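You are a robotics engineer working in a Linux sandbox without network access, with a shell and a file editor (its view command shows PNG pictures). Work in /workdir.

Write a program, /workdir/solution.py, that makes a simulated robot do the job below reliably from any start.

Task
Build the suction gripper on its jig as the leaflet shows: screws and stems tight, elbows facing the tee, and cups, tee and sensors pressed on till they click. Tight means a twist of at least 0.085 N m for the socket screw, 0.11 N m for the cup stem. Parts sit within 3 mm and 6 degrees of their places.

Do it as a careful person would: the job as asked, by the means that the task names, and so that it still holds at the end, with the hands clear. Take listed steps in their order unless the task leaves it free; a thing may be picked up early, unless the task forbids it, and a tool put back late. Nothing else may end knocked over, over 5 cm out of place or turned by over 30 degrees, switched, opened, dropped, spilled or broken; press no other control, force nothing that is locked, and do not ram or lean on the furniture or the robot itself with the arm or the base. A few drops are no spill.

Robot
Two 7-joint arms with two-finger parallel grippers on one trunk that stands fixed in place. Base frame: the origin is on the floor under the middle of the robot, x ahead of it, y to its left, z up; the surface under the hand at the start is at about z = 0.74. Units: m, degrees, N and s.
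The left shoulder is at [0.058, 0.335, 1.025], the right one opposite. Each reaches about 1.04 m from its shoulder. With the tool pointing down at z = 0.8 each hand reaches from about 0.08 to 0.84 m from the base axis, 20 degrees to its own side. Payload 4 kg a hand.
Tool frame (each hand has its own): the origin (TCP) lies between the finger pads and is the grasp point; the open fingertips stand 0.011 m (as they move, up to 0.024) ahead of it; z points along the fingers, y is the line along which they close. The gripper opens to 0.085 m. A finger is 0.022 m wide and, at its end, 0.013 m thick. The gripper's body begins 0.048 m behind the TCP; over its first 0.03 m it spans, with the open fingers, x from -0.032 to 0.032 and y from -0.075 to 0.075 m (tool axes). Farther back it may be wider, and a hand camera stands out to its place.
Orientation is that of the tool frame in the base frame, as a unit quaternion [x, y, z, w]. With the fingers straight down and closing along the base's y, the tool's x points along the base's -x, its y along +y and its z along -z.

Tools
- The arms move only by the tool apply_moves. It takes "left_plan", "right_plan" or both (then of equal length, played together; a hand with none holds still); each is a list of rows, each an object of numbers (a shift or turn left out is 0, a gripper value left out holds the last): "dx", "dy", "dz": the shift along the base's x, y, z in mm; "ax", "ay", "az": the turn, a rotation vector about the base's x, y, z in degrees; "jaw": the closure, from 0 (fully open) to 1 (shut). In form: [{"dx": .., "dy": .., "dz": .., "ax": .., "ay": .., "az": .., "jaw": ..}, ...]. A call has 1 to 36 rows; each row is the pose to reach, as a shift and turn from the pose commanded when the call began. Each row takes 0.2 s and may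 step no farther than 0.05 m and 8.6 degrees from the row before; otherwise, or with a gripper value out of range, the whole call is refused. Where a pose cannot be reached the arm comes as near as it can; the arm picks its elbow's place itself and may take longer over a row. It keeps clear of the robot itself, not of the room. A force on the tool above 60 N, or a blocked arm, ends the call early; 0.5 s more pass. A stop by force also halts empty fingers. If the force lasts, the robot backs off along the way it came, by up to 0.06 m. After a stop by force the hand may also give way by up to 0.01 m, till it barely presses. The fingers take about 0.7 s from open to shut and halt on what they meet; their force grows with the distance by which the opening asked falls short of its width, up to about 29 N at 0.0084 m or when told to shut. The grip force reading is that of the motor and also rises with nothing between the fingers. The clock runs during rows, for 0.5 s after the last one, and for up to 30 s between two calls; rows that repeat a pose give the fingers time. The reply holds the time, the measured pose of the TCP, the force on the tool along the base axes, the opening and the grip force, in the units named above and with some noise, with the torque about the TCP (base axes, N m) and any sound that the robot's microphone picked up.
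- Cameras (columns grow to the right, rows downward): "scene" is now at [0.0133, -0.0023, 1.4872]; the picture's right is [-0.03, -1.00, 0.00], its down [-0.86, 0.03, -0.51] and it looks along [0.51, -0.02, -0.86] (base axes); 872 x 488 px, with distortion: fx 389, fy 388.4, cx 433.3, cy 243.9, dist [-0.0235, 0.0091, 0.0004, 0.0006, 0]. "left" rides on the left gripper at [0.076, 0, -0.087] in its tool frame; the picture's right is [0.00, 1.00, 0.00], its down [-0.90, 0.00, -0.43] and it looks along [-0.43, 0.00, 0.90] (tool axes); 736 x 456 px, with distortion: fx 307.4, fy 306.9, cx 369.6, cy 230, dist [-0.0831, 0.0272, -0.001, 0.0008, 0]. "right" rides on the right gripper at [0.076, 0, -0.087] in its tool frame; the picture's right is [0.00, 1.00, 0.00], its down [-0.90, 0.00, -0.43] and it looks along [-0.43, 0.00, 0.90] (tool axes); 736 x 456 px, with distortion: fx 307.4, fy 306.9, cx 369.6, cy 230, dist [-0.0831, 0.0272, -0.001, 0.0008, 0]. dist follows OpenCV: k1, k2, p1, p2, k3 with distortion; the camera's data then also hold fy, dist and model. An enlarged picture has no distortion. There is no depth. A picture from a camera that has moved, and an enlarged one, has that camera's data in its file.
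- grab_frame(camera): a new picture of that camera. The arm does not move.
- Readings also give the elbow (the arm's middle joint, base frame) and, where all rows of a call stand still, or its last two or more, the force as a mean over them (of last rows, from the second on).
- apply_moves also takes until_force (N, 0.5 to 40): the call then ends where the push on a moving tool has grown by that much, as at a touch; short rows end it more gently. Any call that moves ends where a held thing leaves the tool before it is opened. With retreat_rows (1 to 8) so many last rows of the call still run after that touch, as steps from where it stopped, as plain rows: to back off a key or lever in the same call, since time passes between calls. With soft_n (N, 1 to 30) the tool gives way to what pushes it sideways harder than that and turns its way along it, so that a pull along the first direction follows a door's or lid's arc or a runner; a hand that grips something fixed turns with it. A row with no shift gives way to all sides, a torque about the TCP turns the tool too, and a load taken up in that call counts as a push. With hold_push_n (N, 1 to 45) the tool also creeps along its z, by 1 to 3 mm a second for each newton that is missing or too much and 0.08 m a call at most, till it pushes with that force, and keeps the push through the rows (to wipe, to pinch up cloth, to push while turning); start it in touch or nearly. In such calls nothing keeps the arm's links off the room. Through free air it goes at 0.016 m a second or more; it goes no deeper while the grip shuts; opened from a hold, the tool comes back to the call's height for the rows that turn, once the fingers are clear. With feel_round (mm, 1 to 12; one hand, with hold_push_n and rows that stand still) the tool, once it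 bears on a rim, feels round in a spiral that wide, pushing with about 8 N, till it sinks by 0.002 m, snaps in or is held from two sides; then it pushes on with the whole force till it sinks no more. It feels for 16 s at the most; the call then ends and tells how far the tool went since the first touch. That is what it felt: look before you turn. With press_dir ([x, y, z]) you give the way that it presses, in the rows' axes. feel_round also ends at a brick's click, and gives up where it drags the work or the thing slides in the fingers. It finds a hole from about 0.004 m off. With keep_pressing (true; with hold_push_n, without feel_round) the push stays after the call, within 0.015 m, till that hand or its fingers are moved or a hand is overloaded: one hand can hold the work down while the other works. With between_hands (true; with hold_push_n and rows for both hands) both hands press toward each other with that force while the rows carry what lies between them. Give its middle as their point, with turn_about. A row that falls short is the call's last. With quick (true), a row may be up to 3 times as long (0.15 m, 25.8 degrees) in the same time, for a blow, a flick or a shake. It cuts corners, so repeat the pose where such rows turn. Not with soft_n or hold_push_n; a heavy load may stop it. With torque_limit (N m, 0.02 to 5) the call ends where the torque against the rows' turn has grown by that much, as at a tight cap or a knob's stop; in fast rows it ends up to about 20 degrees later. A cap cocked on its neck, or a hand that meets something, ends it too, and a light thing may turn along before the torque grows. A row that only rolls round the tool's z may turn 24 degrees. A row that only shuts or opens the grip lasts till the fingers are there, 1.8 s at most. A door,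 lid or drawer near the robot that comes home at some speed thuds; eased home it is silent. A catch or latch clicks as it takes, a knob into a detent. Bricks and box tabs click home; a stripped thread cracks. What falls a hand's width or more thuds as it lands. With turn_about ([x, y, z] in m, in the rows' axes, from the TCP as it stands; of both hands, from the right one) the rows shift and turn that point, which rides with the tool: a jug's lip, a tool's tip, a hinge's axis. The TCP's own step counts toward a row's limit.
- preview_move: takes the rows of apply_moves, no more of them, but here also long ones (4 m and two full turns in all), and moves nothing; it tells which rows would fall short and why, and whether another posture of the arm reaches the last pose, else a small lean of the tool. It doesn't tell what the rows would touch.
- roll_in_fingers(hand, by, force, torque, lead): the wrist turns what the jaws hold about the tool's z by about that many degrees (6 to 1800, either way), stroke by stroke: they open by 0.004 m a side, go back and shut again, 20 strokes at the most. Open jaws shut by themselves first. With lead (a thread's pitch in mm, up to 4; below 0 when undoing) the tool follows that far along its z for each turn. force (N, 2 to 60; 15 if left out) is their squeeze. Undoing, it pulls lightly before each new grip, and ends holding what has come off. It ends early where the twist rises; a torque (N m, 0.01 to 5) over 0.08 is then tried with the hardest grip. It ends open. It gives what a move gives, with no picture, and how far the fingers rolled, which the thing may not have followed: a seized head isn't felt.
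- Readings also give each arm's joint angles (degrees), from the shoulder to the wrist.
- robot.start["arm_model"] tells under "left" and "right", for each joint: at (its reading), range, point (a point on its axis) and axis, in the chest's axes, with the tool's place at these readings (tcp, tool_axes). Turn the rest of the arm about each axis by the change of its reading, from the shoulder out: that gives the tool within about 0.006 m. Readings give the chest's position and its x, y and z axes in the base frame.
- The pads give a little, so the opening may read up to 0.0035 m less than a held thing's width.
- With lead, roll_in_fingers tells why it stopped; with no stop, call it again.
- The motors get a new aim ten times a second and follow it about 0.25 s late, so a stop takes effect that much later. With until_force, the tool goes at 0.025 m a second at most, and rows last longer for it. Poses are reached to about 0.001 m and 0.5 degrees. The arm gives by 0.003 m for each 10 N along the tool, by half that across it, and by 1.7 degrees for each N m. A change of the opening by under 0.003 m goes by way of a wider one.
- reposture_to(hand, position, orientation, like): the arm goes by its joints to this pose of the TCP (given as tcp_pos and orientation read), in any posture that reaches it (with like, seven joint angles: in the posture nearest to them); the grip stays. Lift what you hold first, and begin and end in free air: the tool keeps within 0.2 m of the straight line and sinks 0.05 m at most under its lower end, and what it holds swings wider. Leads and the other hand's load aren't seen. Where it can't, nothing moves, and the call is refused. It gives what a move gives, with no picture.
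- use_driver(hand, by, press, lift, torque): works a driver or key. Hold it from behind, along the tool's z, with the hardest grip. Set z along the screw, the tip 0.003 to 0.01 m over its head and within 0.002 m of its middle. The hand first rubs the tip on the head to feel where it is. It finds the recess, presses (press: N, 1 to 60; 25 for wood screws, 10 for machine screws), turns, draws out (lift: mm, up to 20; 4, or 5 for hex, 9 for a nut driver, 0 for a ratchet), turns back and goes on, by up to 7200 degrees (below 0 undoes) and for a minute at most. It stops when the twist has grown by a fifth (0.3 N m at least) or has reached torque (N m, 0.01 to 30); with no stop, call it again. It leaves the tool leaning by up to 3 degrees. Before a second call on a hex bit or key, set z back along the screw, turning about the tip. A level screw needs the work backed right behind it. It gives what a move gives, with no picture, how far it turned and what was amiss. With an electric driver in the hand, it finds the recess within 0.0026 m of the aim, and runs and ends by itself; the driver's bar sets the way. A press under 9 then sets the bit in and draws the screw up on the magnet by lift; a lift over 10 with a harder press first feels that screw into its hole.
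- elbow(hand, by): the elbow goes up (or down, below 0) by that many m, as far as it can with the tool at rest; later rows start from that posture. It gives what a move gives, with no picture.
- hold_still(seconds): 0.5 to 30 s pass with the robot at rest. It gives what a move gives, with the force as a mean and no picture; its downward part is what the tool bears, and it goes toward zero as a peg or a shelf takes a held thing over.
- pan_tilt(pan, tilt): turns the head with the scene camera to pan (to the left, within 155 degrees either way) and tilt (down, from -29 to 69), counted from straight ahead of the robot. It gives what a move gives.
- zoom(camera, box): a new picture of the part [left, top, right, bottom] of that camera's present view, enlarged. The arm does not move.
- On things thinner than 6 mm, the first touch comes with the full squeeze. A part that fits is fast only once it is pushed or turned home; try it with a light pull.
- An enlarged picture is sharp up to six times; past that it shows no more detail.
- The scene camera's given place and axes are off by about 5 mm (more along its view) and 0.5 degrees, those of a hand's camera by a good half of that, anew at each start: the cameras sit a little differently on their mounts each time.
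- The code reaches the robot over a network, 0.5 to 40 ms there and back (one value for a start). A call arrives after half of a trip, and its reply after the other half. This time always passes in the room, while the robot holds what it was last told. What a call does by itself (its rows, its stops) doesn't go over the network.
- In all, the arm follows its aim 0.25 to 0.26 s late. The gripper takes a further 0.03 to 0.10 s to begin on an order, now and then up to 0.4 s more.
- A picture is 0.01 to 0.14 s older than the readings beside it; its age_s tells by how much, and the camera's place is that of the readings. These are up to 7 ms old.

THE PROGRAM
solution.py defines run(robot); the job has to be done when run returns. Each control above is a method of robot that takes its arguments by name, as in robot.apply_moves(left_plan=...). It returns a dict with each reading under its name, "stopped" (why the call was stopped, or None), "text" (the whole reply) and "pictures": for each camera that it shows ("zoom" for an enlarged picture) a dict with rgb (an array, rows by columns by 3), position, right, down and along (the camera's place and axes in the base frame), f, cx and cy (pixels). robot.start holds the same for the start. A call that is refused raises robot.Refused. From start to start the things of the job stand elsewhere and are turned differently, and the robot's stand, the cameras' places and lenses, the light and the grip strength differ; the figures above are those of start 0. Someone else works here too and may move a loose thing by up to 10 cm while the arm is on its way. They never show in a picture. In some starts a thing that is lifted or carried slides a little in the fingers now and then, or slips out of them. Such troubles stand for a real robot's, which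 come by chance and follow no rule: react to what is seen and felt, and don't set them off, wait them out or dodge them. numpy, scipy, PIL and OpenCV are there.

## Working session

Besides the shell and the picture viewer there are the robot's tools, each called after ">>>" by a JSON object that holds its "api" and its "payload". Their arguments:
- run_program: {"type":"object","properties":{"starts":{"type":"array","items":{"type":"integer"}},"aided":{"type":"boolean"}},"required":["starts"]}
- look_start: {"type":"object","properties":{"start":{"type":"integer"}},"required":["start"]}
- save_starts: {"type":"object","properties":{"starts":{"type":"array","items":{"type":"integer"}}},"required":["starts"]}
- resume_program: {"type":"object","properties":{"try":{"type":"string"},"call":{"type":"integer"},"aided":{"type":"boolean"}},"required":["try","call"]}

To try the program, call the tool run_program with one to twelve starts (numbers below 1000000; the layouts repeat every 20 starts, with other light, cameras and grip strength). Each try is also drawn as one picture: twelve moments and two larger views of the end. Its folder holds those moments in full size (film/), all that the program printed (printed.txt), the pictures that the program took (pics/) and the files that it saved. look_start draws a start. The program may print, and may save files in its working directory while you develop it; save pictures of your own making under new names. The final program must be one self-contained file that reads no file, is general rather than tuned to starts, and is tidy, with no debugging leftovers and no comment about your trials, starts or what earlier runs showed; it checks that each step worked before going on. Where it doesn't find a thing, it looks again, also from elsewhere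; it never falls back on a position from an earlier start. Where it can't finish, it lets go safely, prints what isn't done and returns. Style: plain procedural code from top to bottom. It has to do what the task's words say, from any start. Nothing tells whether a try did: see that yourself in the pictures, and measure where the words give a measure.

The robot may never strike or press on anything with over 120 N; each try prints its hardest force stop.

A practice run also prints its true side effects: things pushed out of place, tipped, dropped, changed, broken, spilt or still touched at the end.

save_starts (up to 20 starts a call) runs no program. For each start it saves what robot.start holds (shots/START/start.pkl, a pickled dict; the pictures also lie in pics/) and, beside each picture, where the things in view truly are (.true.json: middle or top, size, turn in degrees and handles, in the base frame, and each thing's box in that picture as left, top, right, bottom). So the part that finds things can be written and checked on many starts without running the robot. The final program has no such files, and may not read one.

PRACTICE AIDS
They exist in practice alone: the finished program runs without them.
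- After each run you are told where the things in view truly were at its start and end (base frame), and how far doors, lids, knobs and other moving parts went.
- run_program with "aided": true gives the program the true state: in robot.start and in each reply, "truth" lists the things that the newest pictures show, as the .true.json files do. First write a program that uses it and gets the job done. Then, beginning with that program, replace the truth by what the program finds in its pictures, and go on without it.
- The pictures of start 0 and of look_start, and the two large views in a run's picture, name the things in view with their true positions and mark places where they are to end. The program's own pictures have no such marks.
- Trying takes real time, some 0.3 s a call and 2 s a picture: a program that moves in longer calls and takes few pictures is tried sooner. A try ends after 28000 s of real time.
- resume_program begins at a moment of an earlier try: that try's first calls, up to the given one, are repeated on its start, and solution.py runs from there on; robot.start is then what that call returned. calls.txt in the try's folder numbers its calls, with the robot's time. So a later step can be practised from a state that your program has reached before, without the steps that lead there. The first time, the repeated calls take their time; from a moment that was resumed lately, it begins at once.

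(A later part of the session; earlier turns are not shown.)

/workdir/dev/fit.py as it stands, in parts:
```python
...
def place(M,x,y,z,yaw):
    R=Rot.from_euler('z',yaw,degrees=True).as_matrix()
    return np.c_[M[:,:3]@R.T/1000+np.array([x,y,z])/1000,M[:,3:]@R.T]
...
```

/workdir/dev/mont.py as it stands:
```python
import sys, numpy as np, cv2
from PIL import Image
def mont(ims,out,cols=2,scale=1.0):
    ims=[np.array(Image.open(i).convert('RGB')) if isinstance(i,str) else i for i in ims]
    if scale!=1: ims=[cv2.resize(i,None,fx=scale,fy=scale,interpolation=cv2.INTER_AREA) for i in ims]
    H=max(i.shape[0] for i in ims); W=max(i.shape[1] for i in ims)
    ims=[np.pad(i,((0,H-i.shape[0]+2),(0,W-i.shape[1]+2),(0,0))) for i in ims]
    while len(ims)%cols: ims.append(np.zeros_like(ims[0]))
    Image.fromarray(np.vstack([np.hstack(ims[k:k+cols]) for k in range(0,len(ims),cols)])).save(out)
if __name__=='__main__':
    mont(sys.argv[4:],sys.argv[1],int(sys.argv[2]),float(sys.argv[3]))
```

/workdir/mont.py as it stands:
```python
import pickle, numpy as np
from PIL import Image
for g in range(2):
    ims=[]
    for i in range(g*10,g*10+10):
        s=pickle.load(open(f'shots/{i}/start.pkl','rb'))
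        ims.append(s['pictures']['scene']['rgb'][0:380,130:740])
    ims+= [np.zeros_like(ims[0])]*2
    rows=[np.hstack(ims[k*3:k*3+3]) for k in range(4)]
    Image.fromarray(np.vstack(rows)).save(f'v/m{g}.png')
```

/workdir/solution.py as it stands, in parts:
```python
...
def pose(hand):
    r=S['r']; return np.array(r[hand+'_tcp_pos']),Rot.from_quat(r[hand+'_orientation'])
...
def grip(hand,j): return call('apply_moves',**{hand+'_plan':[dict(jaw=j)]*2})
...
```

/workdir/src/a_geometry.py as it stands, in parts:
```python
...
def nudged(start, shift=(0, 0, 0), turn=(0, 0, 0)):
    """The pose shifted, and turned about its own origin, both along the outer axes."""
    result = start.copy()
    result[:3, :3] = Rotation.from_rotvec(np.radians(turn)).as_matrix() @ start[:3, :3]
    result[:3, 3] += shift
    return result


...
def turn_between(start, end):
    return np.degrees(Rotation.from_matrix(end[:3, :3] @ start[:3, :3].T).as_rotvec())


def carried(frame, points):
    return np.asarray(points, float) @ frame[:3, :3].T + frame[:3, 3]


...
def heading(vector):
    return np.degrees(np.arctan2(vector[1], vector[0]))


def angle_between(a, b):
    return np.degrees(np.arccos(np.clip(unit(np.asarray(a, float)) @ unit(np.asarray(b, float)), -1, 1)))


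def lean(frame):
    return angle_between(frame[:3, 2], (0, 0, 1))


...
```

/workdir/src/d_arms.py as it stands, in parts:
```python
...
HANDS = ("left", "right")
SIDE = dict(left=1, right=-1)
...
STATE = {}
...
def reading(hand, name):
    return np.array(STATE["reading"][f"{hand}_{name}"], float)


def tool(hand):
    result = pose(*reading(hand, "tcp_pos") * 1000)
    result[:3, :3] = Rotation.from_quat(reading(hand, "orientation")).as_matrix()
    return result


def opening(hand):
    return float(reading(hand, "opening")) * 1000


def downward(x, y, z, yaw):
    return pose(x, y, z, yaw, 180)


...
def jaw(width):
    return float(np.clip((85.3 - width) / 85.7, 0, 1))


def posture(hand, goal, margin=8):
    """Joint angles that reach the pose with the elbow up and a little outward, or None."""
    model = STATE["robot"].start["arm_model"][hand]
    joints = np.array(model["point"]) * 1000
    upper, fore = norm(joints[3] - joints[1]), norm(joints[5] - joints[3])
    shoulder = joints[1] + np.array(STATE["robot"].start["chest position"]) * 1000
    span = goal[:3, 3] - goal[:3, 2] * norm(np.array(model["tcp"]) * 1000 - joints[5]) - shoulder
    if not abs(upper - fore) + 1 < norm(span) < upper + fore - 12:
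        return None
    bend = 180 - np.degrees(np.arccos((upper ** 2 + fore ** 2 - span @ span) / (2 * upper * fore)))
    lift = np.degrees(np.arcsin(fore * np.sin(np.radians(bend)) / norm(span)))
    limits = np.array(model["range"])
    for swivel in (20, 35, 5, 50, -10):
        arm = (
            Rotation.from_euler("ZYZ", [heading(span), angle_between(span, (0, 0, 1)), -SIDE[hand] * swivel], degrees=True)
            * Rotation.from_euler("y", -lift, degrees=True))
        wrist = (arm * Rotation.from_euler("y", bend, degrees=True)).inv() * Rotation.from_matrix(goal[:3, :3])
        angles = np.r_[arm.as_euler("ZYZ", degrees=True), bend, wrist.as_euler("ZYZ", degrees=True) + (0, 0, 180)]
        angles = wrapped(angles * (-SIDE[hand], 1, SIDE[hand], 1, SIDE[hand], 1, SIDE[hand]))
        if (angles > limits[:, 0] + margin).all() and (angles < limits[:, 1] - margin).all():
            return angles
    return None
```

```bash
cd /workdir; python3 - <<'EOF'
s=open('src/d_arms.py').read()
s=s.replace('''        arm = (
            Rotation.from_euler("ZYZ", [heading(span), angle_between(span, (0, 0, 1)), -SIDE[hand] * swivel], degrees=True)
            * Rotation.from_euler("y", -lift, degrees=True))
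''','''        arm = Rotation.from_euler("ZYZ", [heading(span), angle_between(span, (0, 0, 1)), -SIDE[hand] * swivel],
                                  degrees=True) * Rotation.from_euler("y", -lift, degrees=True)
''')
s+='''
def row(shift=(0, 0, 0), turn=(0, 0, 0), width=None):
    result = dict(zip(("dx", "dy", "dz", "ax", "ay", "az"), map(float, (*shift, *turn))))
    return result if width is None else dict(result, jaw=jaw(width))


def play(hand, rows, **options):
    return act("apply_moves", **{f"{hand}_plan": rows}, **options)


def shift_by(hand, shift, step=40.0, **options):
    count = int(np.clip(np.ceil(norm(shift) / step), 1, 36))
    return play(hand, [row(np.multiply(shift, (i + 1) / count)) for i in range(count)], **options)


def glide(hand, goal, width=None, step=40.0, **options):
    """Moves the tool in a straight line, turning it the way round that the wrist can follow."""
    start = tool(hand)
    angles = posture(hand, goal)
    spin = 0.0 if angles is None else SIDE[hand] * (reading(hand, "joint angles")[6] - angles[6])
    spin = spin * -start[2, 2] if abs(spin) > 90 else 0.0
    spin += turn_between(nudged(start, turn=(0, 0, spin)), goal)[2] * (spin != 0)
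    rest = turn_between(nudged(start, turn=(0, 0, spin)), goal)
    shift = goal[:3, 3] - start[:3, 3]
    count = int(max(norm(shift) / step, (abs(spin) + norm(rest)) / 8.2)) + 1
    rows = []
    for part in np.arange(1, min(count, 35) + 1) / count:
        turn = Rotation.from_rotvec(np.radians(rest * part)) * Rotation.from_euler("z", spin * part, degrees=True)
        rows.append(row(shift * part, np.degrees(turn.as_rotvec()), width))
    reply = play(hand, rows if "until_force" in options else rows + rows[-1:], **options)
    return glide(hand, goal, width, step, **options) if count > 35 and not reply["stopped"] else reply


def arrived(hand, goal, shift=3.0, turn=2.0):
    return norm(tool(hand)[:3, 3] - goal[:3, 3]) < shift and norm(turn_between(tool(hand), goal)) < turn


def swing(hand, goal):
    """Goes through free air by the joints, which also brings the elbow back to its place."""
    angles = posture(hand, goal)
    try:
        act("reposture_to", hand=hand, position=(goal[:3, 3] / 1000).tolist(),
            orientation=Rotation.from_matrix(goal[:3, :3]).as_quat().tolist(),
            **({} if angles is None else dict(like=angles.tolist())))
    except STATE["robot"].Refused:
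        glide(hand, goal)


def set_opening(hand, width):
    """Opens or shuts the fingers; 0 gives the hardest grip."""
    play(hand, [row(width=width if width else -1)])
    return opening(hand)


def parked(hand):
    return downward(370, 450 * SIDE[hand], 980, 30 * SIDE[hand])


# ---------------------------------------------------------------- the cameras

NOMINAL_MOUNT = pose(76, 0, -87, pitch=-25.52) @ pose(yaw=90)
MOUNTS = {}


def camera_pose(data):
    result = np.eye(4)
    result[:3] = np.c_[data["right"], data["down"], data["along"], np.array(data["position"]) * 1000]
    return result


def photo(camera, point=None, span=None):
    """A picture without distortion; with a point, enlarged till it shows about span mm from top to bottom there."""
    lens = STATE["robot"].start["pictures"][camera]
    size = np.array(lens["rgb"].shape[1::-1], float)
    middle, half = size / 2, size / 2
    if point is not None:
        local = carried(inv(tool(camera) @ MOUNTS[camera] if camera in HANDS else camera_pose(lens)), point)
        aside = local[:2] / local[2]
        half = size / 2 * np.clip(span / local[2] * lens["f"] / size[1], 1 / 6, 1)
        middle = aside * (1 + lens.get("dist", [0])[0] * min(aside @ aside, 1)) * lens["f"] + (lens["cx"], lens["cy"])
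        middle = np.clip(middle, half, size - half)
    data = act("zoom", camera=camera, box=[*(middle - half).tolist(), *(middle + half).tolist()])["pictures"]["zoom"]
    picture = dict(rgb=np.asarray(data["rgb"]), f=data["f"], centre=np.array([data["cx"], data["cy"]]), source=camera)
    if camera not in HANDS:
        return dict(picture, camera=MOUNTS[camera] @ camera_pose(data))
    holder = camera_pose(data) @ inv(NOMINAL_MOUNT)
    holder = nudged(holder, (tool(camera)[:3, 3] - holder[:3, 3]) / 2, turn_between(holder, tool(camera)) / 2)
    return dict(picture, tool=holder, camera=holder @ MOUNTS[camera])

'''
open('src/d_arms.py','w').write(s)
EOF
cat > dev/hooks.py <<'EOF'

# ---- dev hooks
import pickle,sys,time
LOG=[]; TAG=['']
_photo=photo; _act=act
def act(control,**kw):
    r=_act(control,**kw)
    if 'truth' in r: STATE['truth']=r['truth']
    return r
def photo(camera,point=None,span=None):
    p=_photo(camera,point,span)
    q={k:v for k,v in p.items() if k!='rgb'}; q['png']=cv2.imencode('.png',p['rgb'],[cv2.IMWRITE_PNG_COMPRESSION,1])[1]
    q.update(tag=TAG[0] or sys._getframe(1).f_code.co_name,point=point,truth=STATE.get('truth'),reading={k:v for k,v in STATE['reading'].items() if k not in('pictures','truth','text')},mount=MOUNTS[camera].copy())
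    with open('pics.pkl','ab') as f: pickle.dump(q,f)
    LOG.append(0); p['n']=len(LOG)-1
    return p
def desc(T): return '(%.1f %.1f %.1f) yaw %.1f lean %.1f'%(*T[:3,3],heading(T[:3,0]),lean(T))
EOF
cat >> dev/lib.py <<'EOF'
def load(run):
    run=glob.glob('/workdir/runs/'+run+'*')[0] if not run.startswith('/') else run
    out=[]
    with open(run+'/pics.pkl','rb') as f:
        while True:
            try: q=pickle.load(f)
            except EOFError: break
            q['rgb']=cv2.imdecode(q.pop('png'),1); out.append(q)
    return out
EOF
cat src/[a-d]_*.py dev/hooks.py > solution.py; cat >> solution.py <<'EOF'
def run(robot):
    STATE['robot']=robot; act('hold_still',seconds=0.5)
    MOUNTS.update(left=NOMINAL_MOUNT,right=NOMINAL_MOUNT,scene=np.eye(4))
    for h in HANDS:
        swing(h,parked(h))
    for h in HANDS:
        TAG[0]='finger'
        for s in (-1,1): photo(h,carried(tool(h),(4,s*46,-8)),42)
    TAG[0]='scene'; photo('scene'); photo('scene',(450,0,740),620)
    for y in (-200,200): photo('scene',(470,y,740),400)
    print(STATE['reading']['clock'],reading('left','joint angles'))
EOF
python3 -c "
exec(open('solution.py').read()); print(NOMINAL_MOUNT.round(4))"
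```

```text
[[  0.      -0.9024  -0.4308  76.    ]
 [  1.       0.       0.       0.    ]
 [  0.      -0.4308   0.9024 -87.    ]
 [  0.       0.       0.       1.    ]]
```

>>> {"api": "run_program", "payload": {"starts": [0,1,2,3,4,5,6,7,8,9,10,11], "aided": true}}

```text
start 0: the program ran to its end; ended at 8 s after 11 calls; force stops 0; side effects: none; picture: runs/017_start0/film.png
truly, at the start (base frame, m): head block middle [0.432, -0.237, 0.76], turned -149.0 degrees; cross bar middle [0.561, 0.036, 0.76], turned -108.0 degrees; dowel pin middle [0.408, 0.215, 0.757], turned -93.0 degrees; banjo elbow middle [0.314, 0.04, 0.746], turned 118.0 degrees; brass spacer middle [0.313, -0.008, 0.745], turned -120.0 degrees; dowel pin middle [0.463, 0.211, 0.757], turned -93.0 degrees; banjo elbow middle [0.601, -0.137, 0.746], turned -100.0 degrees; brass spacer middle [0.642, 0.105, 0.745], turned 146.0 degrees; socket screw middle [0.414, 0.322, 0.755], turned -93.0 degrees; socket screw middle [0.411, 0.269, 0.755], turned -93.0 degrees; cup stem middle [0.469, 0.319, 0.772], turned -93.0 degrees; cup stem middle [0.466, 0.265, 0.772], turned -93.0 degrees; suction cup middle [0.538, -0.176, 0.749], turned -25.0 degrees; suction cup middle [0.344, -0.277, 0.749], turned 108.0 degrees; plate sensor middle [0.524, 0.316, 0.773], turned -93.0 degrees; plate sensor middle [0.521, 0.262, 0.773], turned -93.0 degrees
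truly, at the end (base frame, m): head block middle [0.432, -0.237, 0.76], turned -149.0 degrees; cross bar middle [0.561, 0.036, 0.76], turned -108.0 degrees; dowel pin middle [0.408, 0.215, 0.757], turned -93.0 degrees; banjo elbow middle [0.314, 0.04, 0.746], turned 118.0 degrees; brass spacer middle [0.313, -0.008, 0.745], turned -120.0 degrees; dowel pin middle [0.463, 0.211, 0.757], turned -93.0 degrees; banjo elbow middle [0.601, -0.137, 0.746], turned -100.0 degrees; brass spacer middle [0.642, 0.105, 0.745], turned 146.0 degrees; socket screw middle [0.414, 0.322, 0.755], turned -93.0 degrees; socket screw middle [0.411, 0.269, 0.755], turned -93.0 degrees; cup stem middle [0.469, 0.319, 0.772], turned -93.0 degrees; cup stem middle [0.466, 0.265, 0.772], turned -93.0 degrees; suction cup middle [0.538, -0.176, 0.749], turned -25.0 degrees; suction cup middle [0.344, -0.277, 0.749], turned 108.0 degrees; plate sensor middle [0.524, 0.316, 0.773], turned -93.0 degrees; plate sensor middle [0.521, 0.262, 0.773], turned -93.0 degrees
7.9 [-74.2  18.6 -66.6 109.7  18.9  63.9 150.1]

start 1: the program ran to its end; ended at 22 s after 11 calls; force stops 0; side effects: none; picture: runs/017_start1/film.png
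truly, at the start (base frame, m): head block middle [0.364, -0.306, 0.76], turned 177.0 degrees; cross bar middle [0.62, -0.1, 0.76], turned -90.0 degrees; dowel pin middle [0.425, 0.075, 0.757], turned -86.0 degrees; banjo elbow middle [0.56, -0.138, 0.746], turned -68.0 degrees; brass spacer middle [0.557, -0.042, 0.745], turned -124.0 degrees; dowel pin middle [0.48, 0.078, 0.757], turned -86.0 degrees; banjo elbow middle [0.578, -0.251, 0.746], turned 71.0 degrees; brass spacer middle [0.578, -0.395, 0.745], turned 128.0 degrees; socket screw middle [0.418, 0.182, 0.755], turned -86.0 degrees; socket screw middle [0.421, 0.128, 0.755], turned -86.0 degrees; cup stem middle [0.473, 0.186, 0.772], turned -86.0 degrees; cup stem middle [0.476, 0.132, 0.772], turned -86.0 degrees; suction cup middle [0.467, -0.377, 0.749], turned 115.0 degrees; suction cup middle [0.547, -0.343, 0.749], turned 2.0 degrees; plate sensor middle [0.528, 0.189, 0.773], turned -86.0 degrees; plate sensor middle [0.531, 0.135, 0.773], turned -86.0 degrees
truly, at the end (base frame, m): head block middle [0.364, -0.306, 0.76], turned 177.0 degrees; cross bar middle [0.62, -0.1, 0.76], turned -90.0 degrees; dowel pin middle [0.425, 0.075, 0.757], turned -86.0 degrees; banjo elbow middle [0.56, -0.138, 0.746], turned -68.0 degrees; brass spacer middle [0.557, -0.042, 0.745], turned -124.0 degrees; dowel pin middle [0.48, 0.078, 0.757], turned -86.0 degrees; banjo elbow middle [0.578, -0.251, 0.746], turned 71.0 degrees; brass spacer middle [0.578, -0.395, 0.745], turned 128.0 degrees; socket screw middle [0.418, 0.182, 0.755], turned -86.0 degrees; socket screw middle [0.421, 0.128, 0.755], turned -86.0 degrees; cup stem middle [0.473, 0.186, 0.772], turned -86.0 degrees; cup stem middle [0.476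, 0.132, 0.772], turned -86.0 degrees; suction cup middle [0.467, -0.377, 0.749], turned 115.0 degrees; suction cup middle [0.547, -0.343, 0.749], turned 2.0 degrees; plate sensor middle [0.528, 0.189, 0.773], turned -86.0 degrees; plate sensor middle [0.531, 0.135, 0.773], turned -86.0 degrees
21.7 [-74.3  18.6 -66.9 109.8  19.2  63.8 149.9]

start 2: the program ran to its end; ended at 8 s after 11 calls; force stops 0; side effects: none; picture: runs/017_start2/film.png
truly, at the start (base frame, m): head block middle [0.348, -0.359, 0.76], turned 84.0 degrees; cross bar middle [0.545, -0.048, 0.76], turned -82.0 degrees; dowel pin middle [0.31, 0.219, 0.757], turned -103.0 degrees; banjo elbow middle [0.379, -0.145, 0.746], turned -121.0 degrees; brass spacer middle [0.519, -0.246, 0.745], turned 171.0 degrees; dowel pin middle [0.364, 0.207, 0.757], turned -103.0 degrees; banjo elbow middle [0.488, -0.365, 0.746], turned -58.0 degrees; brass spacer middle [0.288, -0.119, 0.745], turned -4.0 degrees; socket screw middle [0.335, 0.325, 0.755], turned -103.0 degrees; socket screw middle [0.322, 0.272, 0.755], turned -103.0 degrees; cup stem middle [0.388, 0.312, 0.772], turned -103.0 degrees; cup stem middle [0.376, 0.26, 0.772], turned -103.0 degrees; suction cup middle [0.616, -0.017, 0.749], turned -74.0 degrees; suction cup middle [0.29, -0.024, 0.749], turned 104.0 degrees; plate sensor middle [0.442, 0.3, 0.773], turned -103.0 degrees; plate sensor middle [0.43, 0.247, 0.773], turned -103.0 degrees
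truly, at the end (base frame, m): head block middle [0.348, -0.359, 0.76], turned 84.0 degrees; cross bar middle [0.545, -0.048, 0.76], turned -82.0 degrees; dowel pin middle [0.31, 0.219, 0.757], turned -103.0 degrees; banjo elbow middle [0.379, -0.145, 0.746], turned -121.0 degrees; brass spacer middle [0.519, -0.246, 0.745], turned 171.0 degrees; dowel pin middle [0.364, 0.207, 0.757], turned -103.0 degrees; banjo elbow middle [0.488, -0.365, 0.746], turned -58.0 degrees; brass spacer middle [0.288, -0.119, 0.745], turned -4.0 degrees; socket screw middle [0.335, 0.325, 0.755], turned -103.0 degrees; socket screw middle [0.322, 0.272, 0.755], turned -103.0 degrees; cup stem middle [0.388, 0.312, 0.772], turned -103.0 degrees; cup stem middle [0.376, 0.26, 0.772], turned -103.0 degrees; suction cup middle [0.616, -0.017, 0.749], turned -74.0 degrees; suction cup middle [0.29, -0.024, 0.749], turned 104.0 degrees; plate sensor middle [0.442, 0.3, 0.773], turned -103.0 degrees; plate sensor middle [0.43, 0.247, 0.773], turned -103.0 degrees
8.1 [-74.3  18.6 -66.7 109.7  18.9  64.  150.5]

start 3: the program ran to its end; ended at 7 s after 11 calls; force stops 0; side effects: none; picture: runs/017_start3/film.png
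truly, at the start (base frame, m): head block middle [0.581, -0.169, 0.76], turned 168.0 degrees; cross bar middle [0.679, 0.038, 0.76], turned -89.0 degrees; dowel pin middle [0.486, 0.245, 0.757], turned -92.0 degrees; banjo elbow middle [0.504, -0.138, 0.746], turned 118.0 degrees; brass spacer middle [0.68, -0.184, 0.745], turned -97.0 degrees; dowel pin middle [0.541, 0.242, 0.757], turned -92.0 degrees; banjo elbow middle [0.407, 0.075, 0.746], turned 126.0 degrees; brass spacer middle [0.689, -0.105, 0.745], turned -137.0 degrees; socket screw middle [0.49, 0.353, 0.755], turned -92.0 degrees; socket screw middle [0.488, 0.299, 0.755], turned -92.0 degrees; cup stem middle [0.545, 0.35, 0.772], turned -92.0 degrees; cup stem middle [0.543, 0.296, 0.772], turned -92.0 degrees; suction cup middle [0.454, -0.294, 0.749], turned -42.0 degrees; suction cup middle [0.595, 0.006, 0.749], turned -178.0 degrees; plate sensor middle [0.6, 0.348, 0.773], turned -92.0 degrees; plate sensor middle [0.598, 0.294, 0.773], turned -92.0 degrees
truly, at the end (base frame, m): head block middle [0.581, -0.169, 0.76], turned 168.0 degrees; cross bar middle [0.679, 0.038, 0.76], turned -89.0 degrees; dowel pin middle [0.486, 0.245, 0.757], turned -92.0 degrees; banjo elbow middle [0.504, -0.138, 0.746], turned 118.0 degrees; brass spacer middle [0.68, -0.184, 0.745], turned -97.0 degrees; dowel pin middle [0.541, 0.242, 0.757], turned -92.0 degrees; banjo elbow middle [0.407, 0.075, 0.746], turned 126.0 degrees; brass spacer middle [0.689, -0.105, 0.745], turned -137.0 degrees; socket screw middle [0.49, 0.353, 0.755], turned -92.0 degrees; socket screw middle [0.488, 0.299, 0.755], turned -92.0 degrees; cup stem middle [0.545, 0.35, 0.772], turned -92.0 degrees; cup stem middle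 [0.543, 0.296, 0.772], turned -92.0 degrees; suction cup middle [0.454, -0.294, 0.749], turned -42.0 degrees; suction cup middle [0.595, 0.006, 0.749], turned -178.0 degrees; plate sensor middle [0.6, 0.348, 0.773], turned -92.0 degrees; plate sensor middle [0.598, 0.294, 0.773], turned -92.0 degrees
6.7 [-73.9  18.3 -66.4 109.8  19.   63.8 150.2]

start 4: the program ran to its end; ended at 7 s after 11 calls; force stops 0; side effects: none; picture: runs/017_start4/film.png
truly, at the start (base frame, m): head block middle [0.463, -0.307, 0.76], turned -147.0 degrees; cross bar middle [0.556, 0.067, 0.76], turned -95.0 degrees; dowel pin middle [0.377, 0.248, 0.757], turned -93.0 degrees; banjo elbow middle [0.3, -0.133, 0.746], turned 6.0 degrees; brass spacer middle [0.32, -0.169, 0.745], turned 117.0 degrees; dowel pin middle [0.432, 0.246, 0.757], turned -93.0 degrees; banjo elbow middle [0.562, -0.149, 0.746], turned -25.0 degrees; brass spacer middle [0.572, -0.066, 0.745], turned -47.0 degrees; socket screw middle [0.382, 0.356, 0.755], turned -93.0 degrees; socket screw middle [0.38, 0.302, 0.755], turned -93.0 degrees; cup stem middle [0.437, 0.354, 0.772], turned -93.0 degrees; cup stem middle [0.435, 0.3, 0.772], turned -93.0 degrees; suction cup middle [0.499, -0.157, 0.749], turned 170.0 degrees; suction cup middle [0.365, -0.139, 0.749], turned 158.0 degrees; plate sensor middle [0.492, 0.351, 0.773], turned -93.0 degrees; plate sensor middle [0.49, 0.297, 0.773], turned -93.0 degrees
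truly, at the end (base frame, m): head block middle [0.463, -0.307, 0.76], turned -147.0 degrees; cross bar middle [0.556, 0.067, 0.76], turned -95.0 degrees; dowel pin middle [0.377, 0.248, 0.757], turned -93.0 degrees; banjo elbow middle [0.3, -0.133, 0.746], turned 6.0 degrees; brass spacer middle [0.32, -0.169, 0.745], turned 117.0 degrees; dowel pin middle [0.432, 0.246, 0.757], turned -93.0 degrees; banjo elbow middle [0.562, -0.149, 0.746], turned -25.0 degrees; brass spacer middle [0.572, -0.066, 0.745], turned -47.0 degrees; socket screw middle [0.382, 0.356, 0.755], turned -93.0 degrees; socket screw middle [0.38, 0.302, 0.755], turned -93.0 degrees; cup stem middle [0.437, 0.354, 0.772], turned -93.0 degrees; cup stem middle [0.435, 0.3, 0.772], turned -93.0 degrees; suction cup middle [0.499, -0.157, 0.749], turned 170.0 degrees; suction cup middle [0.365, -0.139, 0.749], turned 158.0 degrees; plate sensor middle [0.492, 0.351, 0.773], turned -93.0 degrees; plate sensor middle [0.49, 0.297, 0.773], turned -93.0 degrees
7.0 [-74.7  19.  -67.8 109.9  19.7  63.9 149.4]

start 5: the program ran to its end; ended at 9 s after 11 calls; force stops 0; side effects: none; picture: runs/017_start5/film.png
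truly, at the start (base frame, m): head block middle [0.361, -0.024, 0.76], turned -96.0 degrees; cross bar middle [0.599, -0.073, 0.76], turned -97.0 degrees; dowel pin middle [0.426, 0.164, 0.757], turned -89.0 degrees; banjo elbow middle [0.663, 0.131, 0.746], turned 144.0 degrees; brass spacer middle [0.614, 0.107, 0.745], turned -63.0 degrees; dowel pin middle [0.481, 0.164, 0.757], turned -89.0 degrees; banjo elbow middle [0.354, -0.212, 0.746], turned 178.0 degrees; brass spacer middle [0.487, -0.274, 0.745], turned 143.0 degrees; socket screw middle [0.424, 0.271, 0.755], turned -89.0 degrees; socket screw middle [0.425, 0.217, 0.755], turned -89.0 degrees; cup stem middle [0.479, 0.272, 0.772], turned -89.0 degrees; cup stem middle [0.48, 0.218, 0.772], turned -89.0 degrees; suction cup middle [0.634, -0.212, 0.749], turned 55.0 degrees; suction cup middle [0.667, -0.082, 0.749], turned 157.0 degrees; plate sensor middle [0.534, 0.273, 0.773], turned -89.0 degrees; plate sensor middle [0.535, 0.219, 0.773], turned -89.0 degrees
truly, at the end (base frame, m): head block middle [0.361, -0.024, 0.76], turned -96.0 degrees; cross bar middle [0.599, -0.073, 0.76], turned -97.0 degrees; dowel pin middle [0.426, 0.164, 0.757], turned -89.0 degrees; banjo elbow middle [0.663, 0.131, 0.746], turned 144.0 degrees; brass spacer middle [0.614, 0.107, 0.745], turned -63.0 degrees; dowel pin middle [0.481, 0.164, 0.757], turned -89.0 degrees; banjo elbow middle [0.354, -0.212, 0.746], turned 178.0 degrees; brass spacer middle [0.487, -0.274, 0.745], turned 143.0 degrees; socket screw middle [0.424, 0.271, 0.755], turned -89.0 degrees; socket screw middle [0.425, 0.217, 0.755], turned -89.0 degrees; cup stem middle [0.479, 0.272, 0.772], turned -89.0 degrees; cup stem middle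 [0.48, 0.218, 0.772], turned -89.0 degrees; suction cup middle [0.634, -0.212, 0.749], turned 55.0 degrees; suction cup middle [0.667, -0.082, 0.749], turned 157.0 degrees; plate sensor middle [0.534, 0.273, 0.773], turned -89.0 degrees; plate sensor middle [0.535, 0.219, 0.773], turned -89.0 degrees
8.5 [-74.4  18.8 -67.2 109.8  19.3  63.9 149.6]

start 6: the program ran to its end; ended at 8 s after 11 calls; force stops 0; side effects: none; picture: runs/017_start6/film.png
truly, at the start (base frame, m): head block middle [0.434, -0.308, 0.76], turned -117.0 degrees; cross bar middle [0.588, 0.026, 0.76], turned -88.0 degrees; dowel pin middle [0.386, 0.204, 0.757], turned -81.0 degrees; banjo elbow middle [0.353, 0.035, 0.746], turned -132.0 degrees; brass spacer middle [0.654, 0.131, 0.745], turned 67.0 degrees; dowel pin middle [0.441, 0.213, 0.757], turned -81.0 degrees; banjo elbow middle [0.539, -0.236, 0.746], turned -142.0 degrees; brass spacer middle [0.656, -0.222, 0.745], turned -112.0 degrees; socket screw middle [0.369, 0.311, 0.755], turned -81.0 degrees; socket screw middle [0.378, 0.257, 0.755], turned -81.0 degrees; cup stem middle [0.424, 0.319, 0.772], turned -81.0 degrees; cup stem middle [0.432, 0.266, 0.772], turned -81.0 degrees; suction cup middle [0.524, -0.148, 0.749], turned 53.0 degrees; suction cup middle [0.629, -0.284, 0.749], turned 28.0 degrees; plate sensor middle [0.478, 0.328, 0.773], turned -81.0 degrees; plate sensor middle [0.487, 0.275, 0.773], turned -81.0 degrees
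truly, at the end (base frame, m): head block middle [0.434, -0.308, 0.76], turned -117.0 degrees; cross bar middle [0.588, 0.026, 0.76], turned -88.0 degrees; dowel pin middle [0.386, 0.204, 0.757], turned -81.0 degrees; banjo elbow middle [0.353, 0.035, 0.746], turned -132.0 degrees; brass spacer middle [0.654, 0.131, 0.745], turned 67.0 degrees; dowel pin middle [0.441, 0.213, 0.757], turned -81.0 degrees; banjo elbow middle [0.539, -0.236, 0.746], turned -142.0 degrees; brass spacer middle [0.656, -0.222, 0.745], turned -112.0 degrees; socket screw middle [0.369, 0.311, 0.755], turned -81.0 degrees; socket screw middle [0.378, 0.257, 0.755], turned -81.0 degrees; cup stem middle [0.424, 0.319, 0.772], turned -81.0 degrees; cup stem middle [0.432, 0.266, 0.772], turned -81.0 degrees; suction cup middle [0.524, -0.148, 0.749], turned 53.0 degrees; suction cup middle [0.629, -0.284, 0.749], turned 28.0 degrees; plate sensor middle [0.478, 0.328, 0.773], turned -81.0 degrees; plate sensor middle [0.487, 0.275, 0.773], turned -81.0 degrees
7.8 [-74.6  18.9 -67.3 109.6  19.3  64.1 149.9]

start 7: the program ran to its end; ended at 9 s after 11 calls; force stops 0; side effects: none; picture: runs/017_start7/film.png
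truly, at the start (base frame, m): head block middle [0.595, -0.129, 0.76], turned -88.0 degrees; cross bar middle [0.619, 0.014, 0.76], turned -88.0 degrees; dowel pin middle [0.383, 0.152, 0.757], turned -86.0 degrees; banjo elbow middle [0.348, -0.195, 0.746], turned 111.0 degrees; brass spacer middle [0.688, -0.187, 0.745], turned -161.0 degrees; dowel pin middle [0.438, 0.156, 0.757], turned -86.0 degrees; banjo elbow middle [0.53, -0.272, 0.746], turned -132.0 degrees; brass spacer middle [0.472, -0.132, 0.745], turned 36.0 degrees; socket screw middle [0.374, 0.26, 0.755], turned -86.0 degrees; socket screw middle [0.379, 0.206, 0.755], turned -86.0 degrees; cup stem middle [0.429, 0.264, 0.772], turned -86.0 degrees; cup stem middle [0.433, 0.21, 0.772], turned -86.0 degrees; suction cup middle [0.48, -0.342, 0.749], turned 49.0 degrees; suction cup middle [0.678, -0.113, 0.749], turned 23.0 degrees; plate sensor middle [0.484, 0.268, 0.773], turned -86.0 degrees; plate sensor middle [0.488, 0.214, 0.773], turned -86.0 degrees
truly, at the end (base frame, m): head block middle [0.595, -0.129, 0.76], turned -88.0 degrees; cross bar middle [0.619, 0.014, 0.76], turned -88.0 degrees; dowel pin middle [0.383, 0.152, 0.757], turned -86.0 degrees; banjo elbow middle [0.348, -0.195, 0.746], turned 111.0 degrees; brass spacer middle [0.688, -0.187, 0.745], turned -161.0 degrees; dowel pin middle [0.438, 0.156, 0.757], turned -86.0 degrees; banjo elbow middle [0.53, -0.272, 0.746], turned -132.0 degrees; brass spacer middle [0.472, -0.132, 0.745], turned 36.0 degrees; socket screw middle [0.374, 0.26, 0.755], turned -86.0 degrees; socket screw middle [0.379, 0.206, 0.755], turned -86.0 degrees; cup stem middle [0.429, 0.264, 0.772], turned -86.0 degrees; cup stem middle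 [0.433, 0.21, 0.772], turned -86.0 degrees; suction cup middle [0.48, -0.342, 0.749], turned 49.0 degrees; suction cup middle [0.678, -0.113, 0.749], turned 23.0 degrees; plate sensor middle [0.484, 0.268, 0.773], turned -86.0 degrees; plate sensor middle [0.488, 0.214, 0.773], turned -86.0 degrees
8.7 [-74.4  19.1 -67.6 109.6  19.8  64.3 149.3]

start 8: the program ran to its end; ended at 8 s after 11 calls; force stops 0; side effects: none; picture: runs/017_start8/film.png
truly, at the start (base frame, m): head block middle [0.576, -0.18, 0.76], turned -3.0 degrees; cross bar middle [0.469, -0.066, 0.76], turned -95.0 degrees; dowel pin middle [0.338, 0.107, 0.757], turned -64.0 degrees; banjo elbow middle [0.555, 0.049, 0.746], turned -22.0 degrees; brass spacer middle [0.438, -0.331, 0.745], turned 123.0 degrees; dowel pin middle [0.388, 0.131, 0.757], turned -64.0 degrees; banjo elbow middle [0.239, -0.18, 0.746], turned -138.0 degrees; brass spacer middle [0.328, -0.275, 0.745], turned 112.0 degrees; socket screw middle [0.291, 0.204, 0.755], turned -64.0 degrees; socket screw middle [0.315, 0.156, 0.755], turned -64.0 degrees; cup stem middle [0.34, 0.228, 0.772], turned -64.0 degrees; cup stem middle [0.364, 0.18, 0.772], turned -64.0 degrees; suction cup middle [0.413, -0.29, 0.749], turned 114.0 degrees; suction cup middle [0.353, -0.216, 0.749], turned 134.0 degrees; plate sensor middle [0.39, 0.252, 0.773], turned -64.0 degrees; plate sensor middle [0.413, 0.204, 0.773], turned -64.0 degrees
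truly, at the end (base frame, m): head block middle [0.576, -0.18, 0.76], turned -3.0 degrees; cross bar middle [0.469, -0.066, 0.76], turned -95.0 degrees; dowel pin middle [0.338, 0.107, 0.757], turned -64.0 degrees; banjo elbow middle [0.555, 0.049, 0.746], turned -22.0 degrees; brass spacer middle [0.438, -0.331, 0.745], turned 123.0 degrees; dowel pin middle [0.388, 0.131, 0.757], turned -64.0 degrees; banjo elbow middle [0.239, -0.18, 0.746], turned -138.0 degrees; brass spacer middle [0.328, -0.275, 0.745], turned 112.0 degrees; socket screw middle [0.291, 0.204, 0.755], turned -64.0 degrees; socket screw middle [0.315, 0.156, 0.755], turned -64.0 degrees; cup stem middle [0.34, 0.228, 0.772], turned -64.0 degrees; cup stem middle [0.364, 0.18, 0.772], turned -64.0 degrees; suction cup middle [0.413, -0.29, 0.749], turned 114.0 degrees; suction cup middle [0.353, -0.216, 0.749], turned 134.0 degrees; plate sensor middle [0.39, 0.252, 0.773], turned -64.0 degrees; plate sensor middle [0.413, 0.204, 0.773], turned -64.0 degrees
7.3 [-74.5  19.  -67.1 109.6  19.2  64.1 150.1]

start 9: the program ran to its end; ended at 21 s after 11 calls; force stops 0; side effects: none; picture: runs/017_start9/film.png
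truly, at the start (base frame, m): head block middle [0.66, -0.372, 0.76], turned -130.0 degrees; cross bar middle [0.628, -0.037, 0.76], turned -86.0 degrees; dowel pin middle [0.361, 0.124, 0.757], turned -92.0 degrees; banjo elbow middle [0.65, 0.112, 0.746], turned 48.0 degrees; brass spacer middle [0.675, -0.297, 0.745], turned 33.0 degrees; dowel pin middle [0.416, 0.122, 0.757], turned -92.0 degrees; banjo elbow middle [0.574, -0.203, 0.746], turned 40.0 degrees; brass spacer middle [0.462, -0.193, 0.745], turned 98.0 degrees; socket screw middle [0.365, 0.232, 0.755], turned -92.0 degrees; socket screw middle [0.363, 0.178, 0.755], turned -92.0 degrees; cup stem middle [0.42, 0.23, 0.772], turned -92.0 degrees; cup stem middle [0.418, 0.176, 0.772], turned -92.0 degrees; suction cup middle [0.345, -0.23, 0.749], turned 128.0 degrees; suction cup middle [0.401, -0.265, 0.749], turned -110.0 degrees; plate sensor middle [0.475, 0.229, 0.773], turned -92.0 degrees; plate sensor middle [0.473, 0.175, 0.773], turned -92.0 degrees
truly, at the end (base frame, m): head block middle [0.66, -0.372, 0.76], turned -130.0 degrees; cross bar middle [0.628, -0.037, 0.76], turned -86.0 degrees; dowel pin middle [0.361, 0.124, 0.757], turned -92.0 degrees; banjo elbow middle [0.65, 0.112, 0.746], turned 48.0 degrees; brass spacer middle [0.675, -0.297, 0.745], turned 33.0 degrees; dowel pin middle [0.416, 0.122, 0.757], turned -92.0 degrees; banjo elbow middle [0.574, -0.203, 0.746], turned 40.0 degrees; brass spacer middle [0.462, -0.193, 0.745], turned 98.0 degrees; socket screw middle [0.365, 0.232, 0.755], turned -92.0 degrees; socket screw middle [0.363, 0.178, 0.755], turned -92.0 degrees; cup stem middle [0.42, 0.23, 0.772], turned -92.0 degrees; cup stem middle [0.418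, 0.176, 0.772], turned -92.0 degrees; suction cup middle [0.345, -0.23, 0.749], turned 128.0 degrees; suction cup middle [0.401, -0.265, 0.749], turned -110.0 degrees; plate sensor middle [0.475, 0.229, 0.773], turned -92.0 degrees; plate sensor middle [0.473, 0.175, 0.773], turned -92.0 degrees
20.4 [-74.1  18.8 -66.6 109.5  18.9  64.2 150.3]

start 10: the program ran to its end; ended at 8 s after 11 calls; force stops 0; side effects: none; picture: runs/017_start10/film.png
truly, at the start (base frame, m): head block middle [0.446, -0.097, 0.76], turned 161.0 degrees; cross bar middle [0.523, 0.05, 0.76], turned -93.0 degrees; dowel pin middle [0.353, 0.21, 0.757], turned -72.0 degrees; banjo elbow middle [0.392, -0.293, 0.746], turned 108.0 degrees; brass spacer middle [0.332, -0.143, 0.745], turned 9.0 degrees; dowel pin middle [0.406, 0.226, 0.757], turned -72.0 degrees; banjo elbow middle [0.533, -0.099, 0.746], turned -109.0 degrees; brass spacer middle [0.281, -0.127, 0.745], turned 2.0 degrees; socket screw middle [0.321, 0.312, 0.755], turned -72.0 degrees; socket screw middle [0.337, 0.261, 0.755], turned -72.0 degrees; cup stem middle [0.373, 0.329, 0.772], turned -72.0 degrees; cup stem middle [0.389, 0.278, 0.772], turned -72.0 degrees; suction cup middle [0.452, -0.006, 0.749], turned 56.0 degrees; suction cup middle [0.385, -0.172, 0.749], turned 116.0 degrees; plate sensor middle [0.425, 0.346, 0.773], turned -72.0 degrees; plate sensor middle [0.442, 0.294, 0.773], turned -72.0 degrees
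truly, at the end (base frame, m): head block middle [0.446, -0.097, 0.76], turned 161.0 degrees; cross bar middle [0.523, 0.05, 0.76], turned -93.0 degrees; dowel pin middle [0.353, 0.21, 0.757], turned -72.0 degrees; banjo elbow middle [0.392, -0.293, 0.746], turned 108.0 degrees; brass spacer middle [0.332, -0.143, 0.745], turned 9.0 degrees; dowel pin middle [0.406, 0.226, 0.757], turned -72.0 degrees; banjo elbow middle [0.533, -0.099, 0.746], turned -109.0 degrees; brass spacer middle [0.281, -0.127, 0.745], turned 2.0 degrees; socket screw middle [0.321, 0.312, 0.755], turned -72.0 degrees; socket screw middle [0.337, 0.261, 0.755], turned -72.0 degrees; cup stem middle [0.373, 0.329, 0.772], turned -72.0 degrees; cup stem middle [0.389, 0.278, 0.772], turned -72.0 degrees; suction cup middle [0.452, -0.006, 0.749], turned 56.0 degrees; suction cup middle [0.385, -0.172, 0.749], turned 116.0 degrees; plate sensor middle [0.425, 0.346, 0.773], turned -72.0 degrees; plate sensor middle [0.442, 0.294, 0.773], turned -72.0 degrees
7.8 [-74.2  18.5 -66.7 109.8  19.   63.8 150.1]

start 11: the program ran to its end; ended at 8 s after 11 calls; force stops 0; side effects: none; picture: runs/017_start11/film.png
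truly, at the start (base frame, m): head block middle [0.344, -0.264, 0.76], turned 135.0 degrees; cross bar middle [0.578, 0.007, 0.76], turned -85.0 degrees; dowel pin middle [0.331, 0.158, 0.757], turned -87.0 degrees; banjo elbow middle [0.497, -0.082, 0.746], turned -77.0 degrees; brass spacer middle [0.53, -0.129, 0.745], turned 176.0 degrees; dowel pin middle [0.386, 0.16, 0.757], turned -87.0 degrees; banjo elbow middle [0.292, -0.071, 0.746], turned -22.0 degrees; brass spacer middle [0.505, -0.188, 0.745], turned -39.0 degrees; socket screw middle [0.326, 0.266, 0.755], turned -87.0 degrees; socket screw middle [0.328, 0.212, 0.755], turned -87.0 degrees; cup stem middle [0.381, 0.268, 0.772], turned -87.0 degrees; cup stem middle [0.383, 0.214, 0.772], turned -87.0 degrees; suction cup middle [0.302, -0.179, 0.749], turned -161.0 degrees; suction cup middle [0.542, -0.309, 0.749], turned -76.0 degrees; plate sensor middle [0.436, 0.271, 0.773], turned -87.0 degrees; plate sensor middle [0.438, 0.217, 0.773], turned -87.0 degrees
truly, at the end (base frame, m): head block middle [0.344, -0.264, 0.76], turned 135.0 degrees; cross bar middle [0.578, 0.007, 0.76], turned -85.0 degrees; dowel pin middle [0.331, 0.158, 0.757], turned -87.0 degrees; banjo elbow middle [0.497, -0.082, 0.746], turned -77.0 degrees; brass spacer middle [0.53, -0.129, 0.745], turned 176.0 degrees; dowel pin middle [0.386, 0.16, 0.757], turned -87.0 degrees; banjo elbow middle [0.292, -0.071, 0.746], turned -22.0 degrees; brass spacer middle [0.505, -0.188, 0.745], turned -39.0 degrees; socket screw middle [0.326, 0.266, 0.755], turned -87.0 degrees; socket screw middle [0.328, 0.212, 0.755], turned -87.0 degrees; cup stem middle [0.381, 0.268, 0.772], turned -87.0 degrees; cup stem middle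 [0.383, 0.214, 0.772], turned -87.0 degrees; suction cup middle [0.302, -0.179, 0.749], turned -161.0 degrees; suction cup middle [0.542, -0.309, 0.749], turned -76.0 degrees; plate sensor middle [0.436, 0.271, 0.773], turned -87.0 degrees; plate sensor middle [0.438, 0.217, 0.773], turned -87.0 degrees
7.9 [-74.6  18.9 -67.4 109.7  19.4  64.  149.6]
```

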